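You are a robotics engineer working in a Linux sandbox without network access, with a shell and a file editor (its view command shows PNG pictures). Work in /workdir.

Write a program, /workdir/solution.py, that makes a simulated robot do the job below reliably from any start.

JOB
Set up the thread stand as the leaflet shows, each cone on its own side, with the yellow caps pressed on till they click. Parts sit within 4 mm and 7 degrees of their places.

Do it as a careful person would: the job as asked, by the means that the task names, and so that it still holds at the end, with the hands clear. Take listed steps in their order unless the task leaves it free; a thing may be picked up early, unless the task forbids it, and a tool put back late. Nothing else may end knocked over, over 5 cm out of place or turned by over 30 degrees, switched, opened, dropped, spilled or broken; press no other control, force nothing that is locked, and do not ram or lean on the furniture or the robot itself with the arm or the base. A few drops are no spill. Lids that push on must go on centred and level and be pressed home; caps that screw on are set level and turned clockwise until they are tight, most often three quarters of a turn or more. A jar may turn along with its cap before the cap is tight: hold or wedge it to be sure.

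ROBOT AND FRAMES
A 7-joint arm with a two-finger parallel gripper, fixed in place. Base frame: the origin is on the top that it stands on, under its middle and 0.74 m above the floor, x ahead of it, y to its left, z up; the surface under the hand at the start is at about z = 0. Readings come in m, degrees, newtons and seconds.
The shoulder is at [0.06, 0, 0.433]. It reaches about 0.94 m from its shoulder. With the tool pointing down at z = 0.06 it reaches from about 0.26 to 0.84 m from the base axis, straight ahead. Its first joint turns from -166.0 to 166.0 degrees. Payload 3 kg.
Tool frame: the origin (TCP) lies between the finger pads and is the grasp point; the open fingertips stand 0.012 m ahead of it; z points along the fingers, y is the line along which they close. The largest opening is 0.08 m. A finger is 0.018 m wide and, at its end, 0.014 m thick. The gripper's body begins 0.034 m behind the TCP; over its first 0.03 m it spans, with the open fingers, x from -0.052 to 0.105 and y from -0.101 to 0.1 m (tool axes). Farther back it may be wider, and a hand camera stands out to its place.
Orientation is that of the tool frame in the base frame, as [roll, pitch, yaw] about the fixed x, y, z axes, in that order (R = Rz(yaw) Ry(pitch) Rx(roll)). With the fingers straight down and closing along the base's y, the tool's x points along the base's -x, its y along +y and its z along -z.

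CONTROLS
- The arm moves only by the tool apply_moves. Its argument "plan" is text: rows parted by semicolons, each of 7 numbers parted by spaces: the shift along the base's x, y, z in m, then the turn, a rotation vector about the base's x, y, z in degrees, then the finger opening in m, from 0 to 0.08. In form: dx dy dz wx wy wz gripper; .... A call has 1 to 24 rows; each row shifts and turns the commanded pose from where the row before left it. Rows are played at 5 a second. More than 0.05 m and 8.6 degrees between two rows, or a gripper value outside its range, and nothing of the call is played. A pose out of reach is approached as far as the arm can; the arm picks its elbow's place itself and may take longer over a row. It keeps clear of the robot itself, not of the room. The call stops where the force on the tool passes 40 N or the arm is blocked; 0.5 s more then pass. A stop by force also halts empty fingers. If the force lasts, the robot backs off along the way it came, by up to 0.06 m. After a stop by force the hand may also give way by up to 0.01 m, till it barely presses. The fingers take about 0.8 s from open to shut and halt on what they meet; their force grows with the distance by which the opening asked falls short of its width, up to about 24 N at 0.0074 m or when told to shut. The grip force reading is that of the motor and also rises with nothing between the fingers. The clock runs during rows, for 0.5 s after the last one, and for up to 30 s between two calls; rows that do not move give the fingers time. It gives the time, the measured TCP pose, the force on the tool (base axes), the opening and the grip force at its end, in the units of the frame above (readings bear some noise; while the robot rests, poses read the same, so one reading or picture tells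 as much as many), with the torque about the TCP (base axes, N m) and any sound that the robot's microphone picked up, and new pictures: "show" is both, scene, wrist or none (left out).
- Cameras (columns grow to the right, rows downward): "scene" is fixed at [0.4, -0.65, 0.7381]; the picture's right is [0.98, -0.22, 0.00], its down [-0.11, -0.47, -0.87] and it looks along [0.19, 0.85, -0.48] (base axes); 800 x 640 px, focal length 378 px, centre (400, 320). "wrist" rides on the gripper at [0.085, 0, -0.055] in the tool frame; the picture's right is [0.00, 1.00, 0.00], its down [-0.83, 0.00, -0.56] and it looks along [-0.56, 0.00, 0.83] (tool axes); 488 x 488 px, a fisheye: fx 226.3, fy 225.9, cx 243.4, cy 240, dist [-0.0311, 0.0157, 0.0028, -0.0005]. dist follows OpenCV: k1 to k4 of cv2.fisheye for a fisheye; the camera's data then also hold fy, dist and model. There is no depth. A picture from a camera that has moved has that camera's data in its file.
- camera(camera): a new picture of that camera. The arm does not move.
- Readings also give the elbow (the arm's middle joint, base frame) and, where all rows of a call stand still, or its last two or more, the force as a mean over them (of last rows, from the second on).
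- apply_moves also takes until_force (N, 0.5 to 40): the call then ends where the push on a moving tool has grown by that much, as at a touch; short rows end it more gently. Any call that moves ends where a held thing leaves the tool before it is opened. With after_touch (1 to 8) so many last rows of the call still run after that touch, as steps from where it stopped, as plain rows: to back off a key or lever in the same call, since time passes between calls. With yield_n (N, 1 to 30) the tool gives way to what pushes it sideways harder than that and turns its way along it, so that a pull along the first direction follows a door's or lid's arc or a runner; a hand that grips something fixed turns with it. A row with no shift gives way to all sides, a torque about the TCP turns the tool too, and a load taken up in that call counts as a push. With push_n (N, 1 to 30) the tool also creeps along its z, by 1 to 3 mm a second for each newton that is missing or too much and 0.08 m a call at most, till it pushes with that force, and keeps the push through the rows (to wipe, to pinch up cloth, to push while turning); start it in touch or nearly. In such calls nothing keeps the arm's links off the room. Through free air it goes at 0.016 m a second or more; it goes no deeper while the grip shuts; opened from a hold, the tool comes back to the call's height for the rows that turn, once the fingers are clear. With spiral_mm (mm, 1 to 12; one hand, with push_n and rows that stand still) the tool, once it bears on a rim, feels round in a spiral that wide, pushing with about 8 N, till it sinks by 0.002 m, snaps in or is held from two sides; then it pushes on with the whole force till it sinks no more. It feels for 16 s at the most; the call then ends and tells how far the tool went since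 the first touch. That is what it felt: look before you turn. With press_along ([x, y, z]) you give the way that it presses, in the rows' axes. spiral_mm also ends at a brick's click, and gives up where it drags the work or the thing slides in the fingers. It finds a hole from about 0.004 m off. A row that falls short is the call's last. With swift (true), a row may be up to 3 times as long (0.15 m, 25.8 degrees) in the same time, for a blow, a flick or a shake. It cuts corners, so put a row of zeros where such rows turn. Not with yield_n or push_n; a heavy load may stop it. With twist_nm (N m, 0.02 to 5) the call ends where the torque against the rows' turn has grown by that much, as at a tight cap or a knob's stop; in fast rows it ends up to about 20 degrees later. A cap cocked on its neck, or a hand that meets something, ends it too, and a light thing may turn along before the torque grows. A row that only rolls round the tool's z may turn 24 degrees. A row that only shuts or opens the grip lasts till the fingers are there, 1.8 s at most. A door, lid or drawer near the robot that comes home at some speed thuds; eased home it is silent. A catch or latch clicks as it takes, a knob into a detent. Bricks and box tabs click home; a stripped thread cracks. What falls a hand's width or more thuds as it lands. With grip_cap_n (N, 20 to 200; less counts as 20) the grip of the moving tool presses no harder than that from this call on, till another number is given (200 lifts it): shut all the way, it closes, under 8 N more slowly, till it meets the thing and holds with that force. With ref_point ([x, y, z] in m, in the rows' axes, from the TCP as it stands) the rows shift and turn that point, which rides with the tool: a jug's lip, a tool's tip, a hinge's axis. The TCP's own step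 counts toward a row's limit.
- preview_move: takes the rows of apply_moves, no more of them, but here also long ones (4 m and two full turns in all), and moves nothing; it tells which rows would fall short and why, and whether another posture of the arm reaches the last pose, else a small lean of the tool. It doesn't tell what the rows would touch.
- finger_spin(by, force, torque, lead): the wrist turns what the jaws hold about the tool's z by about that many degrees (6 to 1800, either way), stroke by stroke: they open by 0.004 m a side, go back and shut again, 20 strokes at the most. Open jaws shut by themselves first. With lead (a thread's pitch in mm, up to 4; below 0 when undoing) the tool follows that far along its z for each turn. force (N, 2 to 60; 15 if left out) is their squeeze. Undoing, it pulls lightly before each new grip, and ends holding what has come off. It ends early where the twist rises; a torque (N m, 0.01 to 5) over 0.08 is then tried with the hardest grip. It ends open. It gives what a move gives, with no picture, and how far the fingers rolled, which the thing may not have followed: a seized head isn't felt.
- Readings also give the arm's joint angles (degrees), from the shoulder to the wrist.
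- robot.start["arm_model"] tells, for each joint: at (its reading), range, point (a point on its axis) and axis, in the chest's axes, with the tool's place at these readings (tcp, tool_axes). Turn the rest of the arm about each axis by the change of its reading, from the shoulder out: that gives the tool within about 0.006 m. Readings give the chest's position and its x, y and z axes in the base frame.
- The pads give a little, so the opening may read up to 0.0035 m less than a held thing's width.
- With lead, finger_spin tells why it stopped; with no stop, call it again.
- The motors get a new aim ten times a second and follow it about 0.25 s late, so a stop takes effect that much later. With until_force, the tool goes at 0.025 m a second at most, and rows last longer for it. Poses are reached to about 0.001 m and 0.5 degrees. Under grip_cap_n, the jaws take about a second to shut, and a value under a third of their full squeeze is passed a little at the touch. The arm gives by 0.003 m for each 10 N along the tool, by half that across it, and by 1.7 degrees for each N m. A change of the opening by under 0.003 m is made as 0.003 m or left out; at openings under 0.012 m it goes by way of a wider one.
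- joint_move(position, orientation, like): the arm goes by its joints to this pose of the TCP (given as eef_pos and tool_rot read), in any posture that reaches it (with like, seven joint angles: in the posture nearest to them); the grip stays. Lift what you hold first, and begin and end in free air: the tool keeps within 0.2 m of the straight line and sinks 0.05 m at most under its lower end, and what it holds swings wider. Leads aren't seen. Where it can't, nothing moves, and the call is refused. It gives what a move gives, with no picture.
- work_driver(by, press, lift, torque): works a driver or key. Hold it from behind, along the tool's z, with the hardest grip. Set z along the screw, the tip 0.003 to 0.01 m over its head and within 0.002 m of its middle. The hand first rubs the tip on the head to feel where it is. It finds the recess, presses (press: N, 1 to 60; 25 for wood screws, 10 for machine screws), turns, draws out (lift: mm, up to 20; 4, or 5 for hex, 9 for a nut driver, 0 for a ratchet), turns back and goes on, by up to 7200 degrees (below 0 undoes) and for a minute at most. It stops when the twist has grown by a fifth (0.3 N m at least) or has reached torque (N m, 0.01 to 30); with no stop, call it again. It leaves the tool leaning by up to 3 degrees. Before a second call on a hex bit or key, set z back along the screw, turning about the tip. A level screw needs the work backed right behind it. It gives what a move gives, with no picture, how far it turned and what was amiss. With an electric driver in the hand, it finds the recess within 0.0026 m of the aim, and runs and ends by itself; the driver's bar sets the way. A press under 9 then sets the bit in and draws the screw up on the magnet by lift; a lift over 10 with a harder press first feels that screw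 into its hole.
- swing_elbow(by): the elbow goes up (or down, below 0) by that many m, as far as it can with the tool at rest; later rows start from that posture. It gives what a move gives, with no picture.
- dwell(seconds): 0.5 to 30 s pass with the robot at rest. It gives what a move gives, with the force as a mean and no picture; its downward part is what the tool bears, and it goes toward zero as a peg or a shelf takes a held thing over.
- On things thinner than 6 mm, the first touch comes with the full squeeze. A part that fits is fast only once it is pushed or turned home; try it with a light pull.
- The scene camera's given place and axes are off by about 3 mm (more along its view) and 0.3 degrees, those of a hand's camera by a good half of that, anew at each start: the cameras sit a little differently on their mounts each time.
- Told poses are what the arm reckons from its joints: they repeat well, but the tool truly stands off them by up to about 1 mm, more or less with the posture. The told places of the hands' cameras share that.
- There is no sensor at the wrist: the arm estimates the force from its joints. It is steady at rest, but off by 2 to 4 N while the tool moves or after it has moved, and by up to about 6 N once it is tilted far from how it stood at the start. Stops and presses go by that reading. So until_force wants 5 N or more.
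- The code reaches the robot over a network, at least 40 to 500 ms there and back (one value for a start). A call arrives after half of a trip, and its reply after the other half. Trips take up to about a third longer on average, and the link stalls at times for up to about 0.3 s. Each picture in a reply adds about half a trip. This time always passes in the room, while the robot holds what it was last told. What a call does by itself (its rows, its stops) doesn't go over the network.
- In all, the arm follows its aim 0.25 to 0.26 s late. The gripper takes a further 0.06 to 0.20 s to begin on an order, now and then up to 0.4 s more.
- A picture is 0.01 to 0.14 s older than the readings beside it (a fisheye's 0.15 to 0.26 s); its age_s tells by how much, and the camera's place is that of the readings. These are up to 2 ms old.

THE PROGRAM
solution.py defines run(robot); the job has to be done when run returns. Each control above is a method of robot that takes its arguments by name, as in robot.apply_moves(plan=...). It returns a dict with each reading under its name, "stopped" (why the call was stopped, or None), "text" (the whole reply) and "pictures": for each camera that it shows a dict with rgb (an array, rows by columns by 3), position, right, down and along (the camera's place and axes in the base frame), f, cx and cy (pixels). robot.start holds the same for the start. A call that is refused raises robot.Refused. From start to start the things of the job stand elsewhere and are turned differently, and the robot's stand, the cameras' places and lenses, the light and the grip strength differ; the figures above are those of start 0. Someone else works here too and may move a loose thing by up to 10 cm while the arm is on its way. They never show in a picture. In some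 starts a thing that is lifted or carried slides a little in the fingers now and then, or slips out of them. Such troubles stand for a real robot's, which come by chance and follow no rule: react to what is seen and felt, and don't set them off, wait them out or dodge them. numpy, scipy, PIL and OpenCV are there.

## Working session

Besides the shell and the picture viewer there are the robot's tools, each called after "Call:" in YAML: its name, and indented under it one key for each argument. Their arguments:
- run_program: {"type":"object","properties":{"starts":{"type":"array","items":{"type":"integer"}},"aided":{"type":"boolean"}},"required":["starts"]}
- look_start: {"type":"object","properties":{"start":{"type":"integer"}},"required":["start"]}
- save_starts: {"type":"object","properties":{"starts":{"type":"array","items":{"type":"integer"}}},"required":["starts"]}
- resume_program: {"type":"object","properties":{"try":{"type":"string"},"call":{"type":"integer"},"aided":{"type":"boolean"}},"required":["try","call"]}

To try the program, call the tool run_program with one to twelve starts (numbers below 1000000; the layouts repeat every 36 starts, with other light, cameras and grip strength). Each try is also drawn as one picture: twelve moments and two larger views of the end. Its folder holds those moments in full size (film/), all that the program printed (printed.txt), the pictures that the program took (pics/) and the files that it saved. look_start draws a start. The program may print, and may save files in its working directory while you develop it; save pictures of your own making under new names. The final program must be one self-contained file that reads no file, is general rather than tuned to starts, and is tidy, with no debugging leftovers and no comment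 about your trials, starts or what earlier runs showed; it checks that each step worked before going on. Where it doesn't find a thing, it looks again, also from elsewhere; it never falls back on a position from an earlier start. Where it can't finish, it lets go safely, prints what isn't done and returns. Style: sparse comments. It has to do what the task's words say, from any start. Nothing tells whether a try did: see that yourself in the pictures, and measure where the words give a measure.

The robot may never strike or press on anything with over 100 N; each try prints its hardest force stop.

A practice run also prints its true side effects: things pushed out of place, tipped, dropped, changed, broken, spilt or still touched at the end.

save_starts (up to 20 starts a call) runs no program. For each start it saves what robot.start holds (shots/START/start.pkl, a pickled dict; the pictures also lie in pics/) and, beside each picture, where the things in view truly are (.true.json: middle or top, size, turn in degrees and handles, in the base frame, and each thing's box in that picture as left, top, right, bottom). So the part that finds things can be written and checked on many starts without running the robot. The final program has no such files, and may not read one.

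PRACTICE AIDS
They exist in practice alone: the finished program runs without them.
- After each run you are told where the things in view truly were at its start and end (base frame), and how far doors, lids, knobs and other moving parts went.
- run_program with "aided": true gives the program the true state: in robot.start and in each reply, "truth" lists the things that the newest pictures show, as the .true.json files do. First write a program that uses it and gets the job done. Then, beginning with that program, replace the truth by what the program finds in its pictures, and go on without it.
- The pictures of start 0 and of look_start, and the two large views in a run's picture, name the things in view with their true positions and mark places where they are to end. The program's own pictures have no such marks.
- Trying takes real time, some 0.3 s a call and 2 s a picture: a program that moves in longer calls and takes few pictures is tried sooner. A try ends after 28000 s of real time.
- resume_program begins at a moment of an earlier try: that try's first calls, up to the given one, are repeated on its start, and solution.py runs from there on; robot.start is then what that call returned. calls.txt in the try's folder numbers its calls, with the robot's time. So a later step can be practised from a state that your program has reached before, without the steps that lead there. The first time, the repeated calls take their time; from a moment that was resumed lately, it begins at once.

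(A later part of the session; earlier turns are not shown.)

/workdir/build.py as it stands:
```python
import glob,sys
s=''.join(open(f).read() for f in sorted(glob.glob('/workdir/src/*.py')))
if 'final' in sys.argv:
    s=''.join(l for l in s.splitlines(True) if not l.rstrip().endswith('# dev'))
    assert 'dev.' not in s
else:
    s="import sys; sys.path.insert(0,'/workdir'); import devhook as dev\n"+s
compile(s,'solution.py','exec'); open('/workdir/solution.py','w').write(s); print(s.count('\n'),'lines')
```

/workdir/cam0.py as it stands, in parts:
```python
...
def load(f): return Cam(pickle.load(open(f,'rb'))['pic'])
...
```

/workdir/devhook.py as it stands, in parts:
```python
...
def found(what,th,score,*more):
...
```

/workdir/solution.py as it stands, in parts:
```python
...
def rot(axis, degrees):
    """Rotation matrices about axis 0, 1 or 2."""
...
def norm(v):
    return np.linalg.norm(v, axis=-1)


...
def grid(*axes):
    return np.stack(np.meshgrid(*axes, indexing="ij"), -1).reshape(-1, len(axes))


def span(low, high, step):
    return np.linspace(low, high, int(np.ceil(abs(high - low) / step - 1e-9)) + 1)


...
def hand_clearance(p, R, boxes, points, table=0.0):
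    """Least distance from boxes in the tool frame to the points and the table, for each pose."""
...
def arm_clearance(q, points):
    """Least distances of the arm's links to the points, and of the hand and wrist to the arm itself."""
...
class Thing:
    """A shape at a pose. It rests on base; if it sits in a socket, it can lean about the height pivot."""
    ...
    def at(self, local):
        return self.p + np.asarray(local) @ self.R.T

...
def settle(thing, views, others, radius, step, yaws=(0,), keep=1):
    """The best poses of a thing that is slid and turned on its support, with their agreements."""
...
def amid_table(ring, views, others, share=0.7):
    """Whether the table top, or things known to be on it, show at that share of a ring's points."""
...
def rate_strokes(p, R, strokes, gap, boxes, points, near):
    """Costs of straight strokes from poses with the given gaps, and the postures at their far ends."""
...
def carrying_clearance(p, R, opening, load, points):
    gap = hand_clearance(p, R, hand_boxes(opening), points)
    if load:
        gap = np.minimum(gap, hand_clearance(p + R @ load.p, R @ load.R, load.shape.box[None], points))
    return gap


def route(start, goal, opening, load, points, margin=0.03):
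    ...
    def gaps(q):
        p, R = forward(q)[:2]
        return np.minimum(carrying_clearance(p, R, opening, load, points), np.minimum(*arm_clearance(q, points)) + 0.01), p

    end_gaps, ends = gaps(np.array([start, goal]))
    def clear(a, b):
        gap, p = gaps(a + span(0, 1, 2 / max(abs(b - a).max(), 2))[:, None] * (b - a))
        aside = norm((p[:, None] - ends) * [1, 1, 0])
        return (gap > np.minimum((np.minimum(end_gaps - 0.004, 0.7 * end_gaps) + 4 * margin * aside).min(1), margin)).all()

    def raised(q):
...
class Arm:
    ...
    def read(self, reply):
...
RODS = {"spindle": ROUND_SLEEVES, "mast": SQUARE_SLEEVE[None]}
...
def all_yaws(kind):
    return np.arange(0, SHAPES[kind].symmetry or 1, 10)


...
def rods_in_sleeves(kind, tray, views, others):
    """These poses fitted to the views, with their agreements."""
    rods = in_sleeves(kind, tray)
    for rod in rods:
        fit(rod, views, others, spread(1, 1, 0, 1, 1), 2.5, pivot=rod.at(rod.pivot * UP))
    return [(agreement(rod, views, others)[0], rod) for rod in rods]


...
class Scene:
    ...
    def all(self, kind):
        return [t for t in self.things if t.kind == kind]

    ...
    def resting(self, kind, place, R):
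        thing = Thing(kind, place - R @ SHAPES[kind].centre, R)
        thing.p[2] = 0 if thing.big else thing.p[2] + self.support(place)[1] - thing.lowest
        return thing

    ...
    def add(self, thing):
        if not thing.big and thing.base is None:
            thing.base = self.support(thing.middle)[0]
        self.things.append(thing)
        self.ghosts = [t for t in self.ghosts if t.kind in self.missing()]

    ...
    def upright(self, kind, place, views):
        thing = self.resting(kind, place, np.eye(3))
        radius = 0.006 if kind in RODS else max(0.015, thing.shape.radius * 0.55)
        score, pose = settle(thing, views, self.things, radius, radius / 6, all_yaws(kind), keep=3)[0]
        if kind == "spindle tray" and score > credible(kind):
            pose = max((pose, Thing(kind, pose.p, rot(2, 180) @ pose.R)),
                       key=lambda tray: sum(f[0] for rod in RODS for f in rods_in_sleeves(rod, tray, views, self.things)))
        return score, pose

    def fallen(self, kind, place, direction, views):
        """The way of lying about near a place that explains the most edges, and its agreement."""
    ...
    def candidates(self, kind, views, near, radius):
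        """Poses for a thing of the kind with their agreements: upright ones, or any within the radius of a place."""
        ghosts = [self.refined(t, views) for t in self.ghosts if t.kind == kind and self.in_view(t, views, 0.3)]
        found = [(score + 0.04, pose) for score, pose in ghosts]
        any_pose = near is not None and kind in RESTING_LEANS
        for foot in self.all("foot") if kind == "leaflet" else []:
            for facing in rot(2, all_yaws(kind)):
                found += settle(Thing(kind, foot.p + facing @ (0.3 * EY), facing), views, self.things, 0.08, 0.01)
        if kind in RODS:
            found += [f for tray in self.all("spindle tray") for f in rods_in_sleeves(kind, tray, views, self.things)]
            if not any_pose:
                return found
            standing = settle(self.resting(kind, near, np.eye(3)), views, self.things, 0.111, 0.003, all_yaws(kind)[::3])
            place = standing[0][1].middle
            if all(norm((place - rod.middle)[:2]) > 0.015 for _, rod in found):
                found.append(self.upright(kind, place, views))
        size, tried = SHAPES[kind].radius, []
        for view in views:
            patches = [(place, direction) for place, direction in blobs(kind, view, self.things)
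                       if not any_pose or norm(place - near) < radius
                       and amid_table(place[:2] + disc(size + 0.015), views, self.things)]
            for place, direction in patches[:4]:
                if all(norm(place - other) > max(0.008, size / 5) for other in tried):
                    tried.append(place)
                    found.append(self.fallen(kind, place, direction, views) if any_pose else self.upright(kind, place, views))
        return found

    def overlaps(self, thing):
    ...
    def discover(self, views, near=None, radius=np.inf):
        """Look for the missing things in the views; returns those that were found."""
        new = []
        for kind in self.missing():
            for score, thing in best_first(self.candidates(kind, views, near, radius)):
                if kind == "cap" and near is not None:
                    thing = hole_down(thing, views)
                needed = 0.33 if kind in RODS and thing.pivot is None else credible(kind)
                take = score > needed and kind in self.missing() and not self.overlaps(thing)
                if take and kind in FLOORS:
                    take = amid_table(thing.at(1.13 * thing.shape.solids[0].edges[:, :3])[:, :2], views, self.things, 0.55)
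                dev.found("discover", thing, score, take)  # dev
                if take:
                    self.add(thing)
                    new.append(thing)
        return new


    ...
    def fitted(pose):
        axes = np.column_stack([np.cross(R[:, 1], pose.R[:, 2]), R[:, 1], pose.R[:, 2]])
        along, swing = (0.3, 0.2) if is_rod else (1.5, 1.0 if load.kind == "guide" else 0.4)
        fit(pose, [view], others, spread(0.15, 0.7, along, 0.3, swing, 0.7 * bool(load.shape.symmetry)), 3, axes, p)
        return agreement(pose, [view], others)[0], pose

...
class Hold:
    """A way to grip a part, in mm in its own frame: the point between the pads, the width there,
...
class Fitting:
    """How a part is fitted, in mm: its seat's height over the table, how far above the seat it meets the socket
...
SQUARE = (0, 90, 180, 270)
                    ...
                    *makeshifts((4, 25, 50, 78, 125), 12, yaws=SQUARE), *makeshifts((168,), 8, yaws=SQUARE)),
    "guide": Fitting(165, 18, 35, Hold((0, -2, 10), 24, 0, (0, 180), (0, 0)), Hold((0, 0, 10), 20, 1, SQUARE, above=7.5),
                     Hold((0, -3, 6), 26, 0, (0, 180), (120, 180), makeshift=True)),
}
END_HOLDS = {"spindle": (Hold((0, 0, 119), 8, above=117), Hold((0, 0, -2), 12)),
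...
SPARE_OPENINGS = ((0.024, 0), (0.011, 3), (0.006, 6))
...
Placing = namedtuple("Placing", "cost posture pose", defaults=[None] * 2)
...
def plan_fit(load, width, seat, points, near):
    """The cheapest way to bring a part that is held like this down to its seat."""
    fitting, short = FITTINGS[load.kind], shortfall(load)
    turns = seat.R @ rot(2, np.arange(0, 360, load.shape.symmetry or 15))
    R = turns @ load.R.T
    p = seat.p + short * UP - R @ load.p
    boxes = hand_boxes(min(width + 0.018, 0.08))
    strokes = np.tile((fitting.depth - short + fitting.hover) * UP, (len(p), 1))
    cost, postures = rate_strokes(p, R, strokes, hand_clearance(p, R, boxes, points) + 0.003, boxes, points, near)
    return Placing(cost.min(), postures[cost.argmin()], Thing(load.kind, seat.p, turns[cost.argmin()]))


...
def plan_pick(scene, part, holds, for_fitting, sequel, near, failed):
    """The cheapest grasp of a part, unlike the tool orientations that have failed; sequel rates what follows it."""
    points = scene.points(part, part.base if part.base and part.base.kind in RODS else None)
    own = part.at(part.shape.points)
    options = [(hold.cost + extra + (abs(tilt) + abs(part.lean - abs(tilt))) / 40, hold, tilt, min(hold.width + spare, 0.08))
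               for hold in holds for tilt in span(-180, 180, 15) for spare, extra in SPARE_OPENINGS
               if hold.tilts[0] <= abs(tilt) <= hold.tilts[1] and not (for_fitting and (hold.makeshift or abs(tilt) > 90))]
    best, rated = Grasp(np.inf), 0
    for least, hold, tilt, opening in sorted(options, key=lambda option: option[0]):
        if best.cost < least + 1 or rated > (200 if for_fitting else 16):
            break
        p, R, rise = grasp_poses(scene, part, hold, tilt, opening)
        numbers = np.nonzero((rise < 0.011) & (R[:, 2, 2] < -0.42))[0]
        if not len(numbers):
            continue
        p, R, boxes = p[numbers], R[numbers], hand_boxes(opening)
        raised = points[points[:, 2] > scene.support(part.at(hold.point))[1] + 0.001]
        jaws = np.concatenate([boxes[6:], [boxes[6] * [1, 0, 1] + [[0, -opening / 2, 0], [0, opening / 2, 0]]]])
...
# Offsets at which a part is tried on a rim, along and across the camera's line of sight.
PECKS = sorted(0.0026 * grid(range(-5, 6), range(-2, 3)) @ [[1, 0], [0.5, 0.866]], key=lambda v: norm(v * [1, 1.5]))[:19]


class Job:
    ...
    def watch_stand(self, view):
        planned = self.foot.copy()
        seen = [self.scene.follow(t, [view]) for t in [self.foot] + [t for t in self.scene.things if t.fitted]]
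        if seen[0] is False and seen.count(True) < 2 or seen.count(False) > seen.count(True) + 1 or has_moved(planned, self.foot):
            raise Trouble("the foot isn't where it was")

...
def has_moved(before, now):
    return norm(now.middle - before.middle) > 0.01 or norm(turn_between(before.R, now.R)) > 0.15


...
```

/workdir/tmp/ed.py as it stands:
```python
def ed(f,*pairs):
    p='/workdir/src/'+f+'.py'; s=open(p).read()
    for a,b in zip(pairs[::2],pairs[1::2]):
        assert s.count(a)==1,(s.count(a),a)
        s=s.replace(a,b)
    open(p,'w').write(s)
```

```bash
cd /workdir; sed -n 301,600p src/g_job.py
```

```text
            self.failed_grasps.append(arm.R)
            raise Trouble(f"the fingers didn't close on the {part.kind} alone")
        scene.things.remove(part)
        self.carry(centred(load, hold))
        self.hold, self.match = hold, score
        self.tries = 2 if right_way_up and not hold.makeshift else 0
        threaded = part.base.top[2] - part.p[2] if part.base and part.base.kind in RODS else 0
        if not arm.shift((threaded + 0.06) * UP, step=0.01):
            raise Trouble(f"the {part.kind} didn't come along")

    # ------------------------------------------------------------ placing a part

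    def bring(self, point, R, step=0.03):
        """Move the held part to a pose, as far as it goes without touching."""
        tool = R @ self.load.R.T
        arrived = self.arm.slide(point - tool @ self.load.p, tool, step, until_force=TOUCH)
        if self.arm.slipped:
            raise Trouble(f"the {self.load.kind} slipped out")
        return arrived

    def let_go(self):
        self.arm.relax()
        self.arm.grip(self.arm.width + 0.018)
        self.carry(None)
        self.arm.shift(0.03 * way_out(self.arm.R), step=0.015, until_force=15)
        self.arm.shift(0.06 * UP)
        self.arm.grip(0.08)

    def set_down(self):
        """Put the held part on a free spot."""
        placing = plan_rest(self.load, self.hold.width, self.scene.free_spots(), self.scene.points(), self.arm.q)
        if np.isinf(placing.cost):
            raise Trouble(f"there is no room to put the {self.load.kind} down")
        dev.log("set down", round(placing.cost, 1), np.round(placing.pose.p, 3), round(placing.pose.lean))  # dev
        self.travel(placing.posture)
        self.bring(placing.pose.p + 0.015 * UP, placing.pose.R)
        self.bring(placing.pose.p - 0.003 * UP, placing.pose.R, 0.002)
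        self.let_go()

    def mouth(self, kind, site):
        """Where the part's underside meets the socket or the rod's tip. A cone shows best where its spindle is."""
        stack = self.stacks[site]
        if not stack:
            return seat_on(self.foot, kind, site).at(FITTINGS[kind].depth * UP)
        guide = stack[-1] if kind == "cap" else stack[0]
        return guide.at((stack[0].top - guide.p)[2] * UP)

    def gauge(self, site, R):
        """Find how far a rod has slid in the fingers by setting its end on the socket's rim."""
        rim = self.mouth(self.load.kind, site) + 0.009 * (R @ self.load.R.T)[:, 1]
        self.bring(rim + 0.03 * UP, R)
        for _ in range(3):
            if self.bring(rim - 0.015 * UP, R, 0.002):
                self.arm.shift(0.045 * UP)
                raise Trouble("the socket's rim can't be felt")
            slide = (self.load.out_of(self.arm.p, self.arm.R).p - rim)[2] + GIVE
            dev.log("gauge", round(slide * 1000, 1), self.arm.force)  # dev
            self.load.p -= slide * self.load.R[:, 2]
            self.arm.shift(0.012 * UP)
            if abs(slide) < 0.003:
                break

    def put(self, site):
        """Fit the held part and let it go; tells whether it was felt or heard to go home."""
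        kind = self.load.kind
        self.watch_load()
        placing = self.fitting_plan(self.load, self.hold.width, site)
        dev.log("put", kind, site, "cost", round(placing.cost, 2))  # dev
        if np.isinf(placing.cost) or not self.tries:
            self.set_down()
            raise Trouble(f"the {kind} needs another grip")
        turned = self.foot.R.T @ placing.pose.R
        self.travel(placing.posture)
        self.watch_stand(self.watch_load())
        try:
            if kind in RODS:
                self.gauge(site, self.foot.R @ turned)
            self.bring(self.mouth(kind, site) + 0.012 * UP, self.foot.R @ turned)
            view = self.watch_load()
            for thing in self.stacks[site] or [self.foot]:
                self.scene.follow(thing, [view])
            home = self.insert(site, self.foot.R @ turned)
        except Trouble:
            self.tries -= 1
            raise
        self.let_go()
        return home

    def insert(self, site, R):
        """Lower the part into its place, trying nearby spots where it meets a rim."""
        arm, kind = self.arm, self.load.kind
        depth, short = FITTINGS[kind].depth, shortfall(self.load)
        seat, mouth = seat_on(self.foot, kind, site).p, self.mouth(kind, site)
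        across = (R @ self.load.R.T)[:, 1]
        pecks = np.array(PECKS) @ [np.cross(across, UP), across]

        def height():
            return self.load.out_of(arm.p, arm.R).p[2] - seat[2]

        def lower(to, offset, step=0.03):
            self.bring(seat + offset + (mouth - seat) * [1, 1, 0] * np.clip(to / depth, 0, 1) + to * UP, R, step)

        def rise(by):
            arm.shift(by * UP)

        def give_up(why):
            rise(depth + 0.03 - height())
            raise Trouble(f"the {kind} {why}")

        rim = depth
        for offset in list(pecks) + [pecks[0]]:
            lower(rim + 0.004, offset)
            lower(rim - 0.008, offset, 0.002)
            dev.log("peck", np.round(offset * 1000, 1), round(height() * 1000, 1), "of", round(depth * 1000), arm.force)  # dev
            if height() < rim - 0.0045:
                break
            rim = max(depth, height()) if height() < depth + 0.02 else rim
            rise(rim + 0.004 - height() if height() < rim + 0.002 else 0.003)
        else:
            give_up("won't go on")
        if kind == "cap":
            return self.push_till_click()
        for nudge_by in pecks[:7] * 0.4:
            lower(short or (-0.012 if kind in RODS else -0.004), offset + nudge_by, 0.005)
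            dev.log("down", round(height() * 1000, 1), "short", round(short * 1000), arm.force)  # dev
            if height() < short + 0.004 or kind in RODS:
                return height() < short + 0.004
            rise(0.003)
            lower(height(), offset)
        if height() > short + 0.02:
            give_up("is stuck")
        return False

    def push_till_click(self):
        clicks = self.arm.clicks
        for force in (26, 33):
            if self.arm.clicks == clicks:
                self.arm.shift(-0.016 * UP, step=0.001, until_force=force)
                dev.log("pressed", np.round(self.arm.p[2] * 1000, 1), self.arm.force, self.arm.clicks)  # dev
                self.arm.relax()
        return self.arm.clicks > clicks

    # ------------------------------------------------------------ checking a part

    def on_site(self, kind, site, views):
        """The part as the views show it on its site, at whatever height, or None."""
        part, others = seat_on(self.foot, kind, site), self.scene.things
        if kind not in RODS:
            part.p[:2] += (self.mouth(kind, site) - part.p)[:2] * (part.p[2] / (part.p[2] + FITTINGS[kind].depth))
            heights = span(0, FITTINGS[kind].depth, 0.001)
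            part.p += heights[(sweep(part, views, others, heights[:, None] * UP, 0.001) - heights).argmax()] * UP
        fit(part, views, others, spread(1, 1, 2, 1.5, 1.5, 3 * bool(part.shape.symmetry)), pivot=part.middle)
        score = agreement(part, views, others)[0]
        dev.found("on site", part, score, round((part.p[2] - FITTINGS[kind].seat) * 1000, 1))  # dev
        return part if score > credible(kind) else None

    def press_home(self, part, site):
        """Push a part down with the shut fingertips; tells whether it is home."""
        arm, seat = self.arm, seat_on(self.foot, part.kind, site)
        press = plan_press(part.top[None], seat.top - part.top, self.scene.points(*self.stacks[site]), arm.q)
        if np.isinf(press.cost):
            raise Trouble(f"the {part.kind} can't be reached to press it")
        self.scene.ghosts.append(part)
        self.touch(press)
        self.scene.ghosts.remove(part)
        if part.kind == "cap":
            home = self.push_till_click()
        else:
            arm.slide(press.p + (press.stroke[2] - 0.005) * UP, step=0.001, until_force=12)
            home = arm.p[2] < press.p[2] + press.stroke[2] + 0.0035
        dev.log("press home", home, round((arm.p[2] - press.p[2] - press.stroke[2]) * 1000, 1))  # dev
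        arm.shift(0.07 * UP)
        arm.grip(0.08)
        return home

    def secure(self, kind, site, home):
        """Check that the part is on its site, and press it home unless it is known to be; tells whether it is fitted."""
        seat = seat_on(self.foot, kind, site)
        part = self.on_site(kind, site, [self.look()])
        if part is None or not home or part.p[2] > seat.p[2] + 0.004:
            views = self.circle(seat.middle, 0.2)
            self.scene.follow(self.foot, views)
            part = self.on_site(kind, site, views)
        if part is None:
            return False
        if kind in SLIDE_ON and part.p[2] > seat.p[2] + 0.005:
            part.base, part.pivot = self.stacks[site][0], None
            self.scene.add(part)
            return False
        if kind not in SLIDE_ON and not home:
            home = self.press_home(part, site)
            part = self.on_site(kind, site, [self.look()])
            if part is None or not home and (kind != "cap" or part.p[2] > seat.p[2] + 0.003):
                return False
        seat = seat_on(self.foot, kind, site)
        seat.fitted = True
        self.scene.add(seat)
        self.stacks[site].append(seat)
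        return True

    # ------------------------------------------------------------ the whole

    def back_off(self):
        self.arm.shift(np.zeros(3))
        if self.load and self.arm.width > self.hold.width / 2:
            self.arm.shift(0.02 * UP, until_force=15)
        elif self.arm.p[2] < 0.22:
            self.let_go()
        else:
            self.carry(None)
            self.arm.grip(0.08)

    def free_hand(self):
        """Put down whatever is held, if need be right below the hand."""
        self.back_off()
        if self.load:
            try:
                self.set_down()
            except Trouble:
                self.arm.shift(-self.arm.p[2] * UP, until_force=TOUCH)
                self.let_go()

    def step(self, kind, site):
        self.drags, self.failed_grasps = 3, []
        for attempt in range(14):
            try:
                if attempt:
                    self.back_off()
                    self.search(kind, site)
                    if self.is_done(kind, site):
                        return True
                if not self.load:
                    self.pick(kind, site, attempt == 0)
                if self.secure(kind, site, self.put(site)):
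                    return True
                raise Trouble(f"the {kind} isn't in its place")
            except Trouble as trouble:
                print(f"{kind}, {site}: {trouble}")
                dev.log("TROUBLE", trouble, np.round(self.arm.p, 3))  # dev
        self.free_hand()
        return False

    def review(self):
        """Look the stand over; parts that aren't on it any more are to be fitted again."""
        views = self.circle(self.foot.p + 0.08 * UP, 0.26)
        self.scene.relocate(self.foot, views)
        for stack in self.stacks.values():
            while stack and self.scene.follow(stack[-1], views) is False:
                self.scene.things.remove(stack.pop())

    def work(self):
        self.calibrate(self.survey())
        for _ in range(2):
            blocked = set()
            for kind, site in LEAFLET_STEPS:
                if not (self.is_done(kind, site) or site in blocked or self.step(kind, site)):
                    blocked.add(site)
            self.review()
            if all(self.is_done(*step) for step in LEAFLET_STEPS):
                break


def has_moved(before, now):
    return norm(now.middle - before.middle) > 0.01 or norm(turn_between(before.R, now.R)) > 0.15


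def run(robot):
    dev.begin(robot)  # dev
    job = Job(robot)
    try:
        job.work()
    except Trouble as trouble:
        print(f"Stopped: {trouble}")
        job.free_hand()
    left = [f"{kind} ({site})" for kind, site in LEAFLET_STEPS if not job.is_done(kind, site)]
    print("Not fitted: " + ", ".join(left) if left else "The thread stand is set up.")
    dev.end(job)  # dev
```

```bash
cd /workdir; python3 - <<'EOF'
exec(open('/workdir/tmp/ed.py').read())
ed('f_plan', """    cost, postures = rate_strokes(p, R, strokes, hand_clearance(p, R, boxes, points) + 0.003, boxes, points, near)
    return Placing(cost.min()""", """    cost, postures = rate_strokes(p, R, strokes, hand_clearance(p, R, boxes, points) + 0.003, boxes, points, near)
    cost[1:] += 1.5 * bool(load.shape.symmetry)
    return Placing(cost.min()""")
EOF
python3 build.py final; awk 'length>120{print FILENAME": "FNR": "length}' solution.py; python3 -m pyflakes solution.py 2>&1 | head; grep -n '#' solution.py
```

```text
1952 lines
solution.py: 831: 123
solution.py: 838: 123
solution.py: 1115: 122
solution.py: 1150: 121
solution.py: 1162: 126
solution.py: 1180: 123
solution.py: 1248: 121
solution.py: 1341: 125
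solution.py: 1343: 123
solution.py: 1414: 121
solution.py: 1583: 130
solution.py: 1855: 121
python3.13: No module named pyflakes
12:# ---------------------------------------------------------------- geometry
58:# ---------------------------------------------------------------- the arm's model
195:# ---------------------------------------------------------------- the things' shapes (mm; origin under the middle)
393:# ---------------------------------------------------------------- pictures
396:# Bounds on log(R/G), log(B/G) and log brightness against the table top, and their softness.
544:        # Steel that lies flat mirrors the ceiling; steel that stands has no colour of its own.
594:# ---------------------------------------------------------------- fitting shapes to pictures
777:# ---------------------------------------------------------------- moving
934:# ---------------------------------------------------------------- what is where
1214:# ---------------------------------------------------------------- planning
1404:# ---------------------------------------------------------------- the job
1413:# Offsets at which a part is tried on a rim, along and across the camera's line of sight.
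1435:    # ------------------------------------------------------------ looking
1586:    # ------------------------------------------------------------ taking a part
1697:    # ------------------------------------------------------------ placing a part
1823:    # ------------------------------------------------------------ checking a part
1879:    # ------------------------------------------------------------ the whole
```

```bash
cd /workdir; ls shots | tr '\n' ' '; ls shots/123 shots/123/pics; ls runs | tail -5; ls runs/029 | head -20
```

```text
0 1 10 100 101 102 103 104 105 107 108 109 11 110 111 112 113 114 115 116 117 118 119 12 120 121 122 123 124 125 126 127 129 13 130 131 132 133 134 135 136 137 138 139 14 140 141 143 144 145 146 147 148 149 15 150 151 152 153 154 155 156 157 158 159 16 160 161 162 163 165 166 167 168 169 17 170 171 172 173 174 175 176 177 179 18 180 181 182 19 2 20 21 22 23 24 25 26 27 28 29 3 30 31 32 33 35 4 5 55 6 7 8 9 shots/123:
pics
start.pkl

shots/123/pics:
000_scene.json
000_scene.png
000_scene.true.json
000_wrist.json
000_wrist.png
000_wrist.true.json
033_start68
033_start69
033_start71
033_start72
033_start73
```

```bash
cd /workdir; python3 - <<'EOF'
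exec(open('/workdir/tmp/ed.py').read())
ed('d_motion', """        return np.minimum(carrying_clearance(p, R, opening, load, points), np.minimum(*arm_clearance(q, points)) + 0.01), p
""", """        links = np.minimum(*arm_clearance(q, points)) + 0.01
        return np.minimum(carrying_clearance(p, R, opening, load, points), links), p
""")
ed('d_motion', """        return (gap > np.minimum((np.minimum(end_gaps - 0.004, 0.7 * end_gaps) + 4 * margin * aside).min(1), margin)).all()
""", """        needed = (np.minimum(end_gaps - 0.004, 0.7 * end_gaps) + 4 * margin * aside).min(1)
        return (gap > np.minimum(needed, margin)).all()
""")
ed('e_scene', """            pose = max((pose, Thing(kind, pose.p, rot(2, 180) @ pose.R)),
                       key=lambda tray: sum(f[0] for rod in RODS for f in rods_in_sleeves(rod, tray, views, self.things)))
""", """            ways = pose, Thing(kind, pose.p, rot(2, 180) @ pose.R)
            rods = [sum(f[0] for rod in RODS for f in rods_in_sleeves(rod, way, views, self.things)) for way in ways]
            pose = ways[np.argmax(rods)]
""")
ed('e_scene', """            standing = settle(self.resting(kind, near, np.eye(3)), views, self.things, 0.111, 0.003, all_yaws(kind)[::3])
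            place = standing[0][1].middle
""", """            standing = self.resting(kind, near, np.eye(3))
            place = settle(standing, views, self.things, 0.111, 0.003, all_yaws(kind)[::3])[0][1].middle
""")
ed('e_scene', """                    found.append(self.fallen(kind, place, direction, views) if any_pose else self.upright(kind, place, views))
""", """                    found.append(self.fallen(kind, place, direction, views) if any_pose
                                 else self.upright(kind, place, views))
""")
ed('e_scene', """                    take = amid_table(thing.at(1.13 * thing.shape.solids[0].edges[:, :3])[:, :2], views, self.things, 0.55)
""", """                    ring = thing.at(1.13 * thing.shape.solids[0].edges[:, :3])[:, :2]
                    take = amid_table(ring, views, self.things, 0.55)
""")
ed('f_plan', """    "guide": Fitting(165, 18, 35, Hold((0, -2, 10), 24, 0, (0, 180), (0, 0)), Hold((0, 0, 10), 20, 1, SQUARE, above=7.5),
""", """    "guide": Fitting(165, 18, 35, Hold((0, -2, 10), 24, 0, (0, 180), (0, 0)),
                     Hold((0, 0, 10), 20, 1, SQUARE, above=7.5),
""")
ed('f_plan', """    options = [(hold.cost + extra + (abs(tilt) + abs(part.lean - abs(tilt))) / 40, hold, tilt, min(hold.width + spare, 0.08))
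               for hold in holds for tilt in span(-180, 180, 15) for spare, extra in SPARE_OPENINGS
               if hold.tilts[0] <= abs(tilt) <= hold.tilts[1] and not (for_fitting and (hold.makeshift or abs(tilt) > 90))]
""", """    options = [(hold.cost + extra + (abs(tilt) + abs(part.lean - abs(tilt))) / 40,
                hold, tilt, min(hold.width + spare, 0.08))
               for hold in holds for tilt in span(-180, 180, 15) for spare, extra in SPARE_OPENINGS
               if hold.tilts[0] <= abs(tilt) <= hold.tilts[1]
               and not (for_fitting and (hold.makeshift or abs(tilt) > 90))]
""")
ed('g_job', """PECKS = sorted(0.0026 * grid(range(-5, 6), range(-2, 3)) @ [[1, 0], [0.5, 0.866]], key=lambda v: norm(v * [1, 1.5]))[:19]
""", """PECKS = sorted(0.0026 * grid(range(-5, 6), range(-2, 3)) @ [[1, 0], [0.5, 0.866]],
               key=lambda v: norm(v * [1, 1.5]))[:19]
""")
ed('g_job', """        if seen[0] is False and seen.count(True) < 2 or seen.count(False) > seen.count(True) + 1 or has_moved(planned, self.foot):
""", """        there, gone = seen.count(True), seen.count(False)
        if (seen[0] is False and there < 2) or gone > there + 1 or has_moved(planned, self.foot):
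""")
ed('g_job', '''        """Check that the part is on its site, and press it home unless it is known to be; tells whether it is fitted."""''',
 '''        """Check that the part is on its site, and press it home if need be; tells whether it is fitted."""''')
EOF
python3 build.py final; awk 'length>120{print FILENAME": "FNR": "length}' solution.py; cp -r src tmp/src_v2d; cp solution.py tmp/final_v2d.py
python3 - <<'EOF'
import ast,re
src=open('/workdir/solution.py').read()
t=ast.parse(src)
names=set()
for n in ast.walk(t):
    if isinstance(n,(ast.FunctionDef,ast.ClassDef)): names.add(n.name)
for n in t.body:
    if isinstance(n,ast.Assign):
        for x in ast.walk(n.targets[0]):
            if isinstance(x,ast.Name): names.add(x.id)
for n in sorted(names):
    if len(re.findall(r'\b'+n+r'\b',src))<2: print('unused',n)
# unused locals
for f in ast.walk(t):
    if isinstance(f,ast.FunctionDef):
        st={x.id for x in ast.walk(f) if isinstance(x,ast.Name) and isinstance(x.ctx,ast.Store)}|{a.arg for a in f.args.args}
        ld={x.id for x in ast.walk(f) if isinstance(x,ast.Name) and isinstance(x.ctx,ast.Load)}
        u=st-ld-{'_','self'}
        if u: print(f.name,u)
EOF
```

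```text
1962 lines
unused run
```

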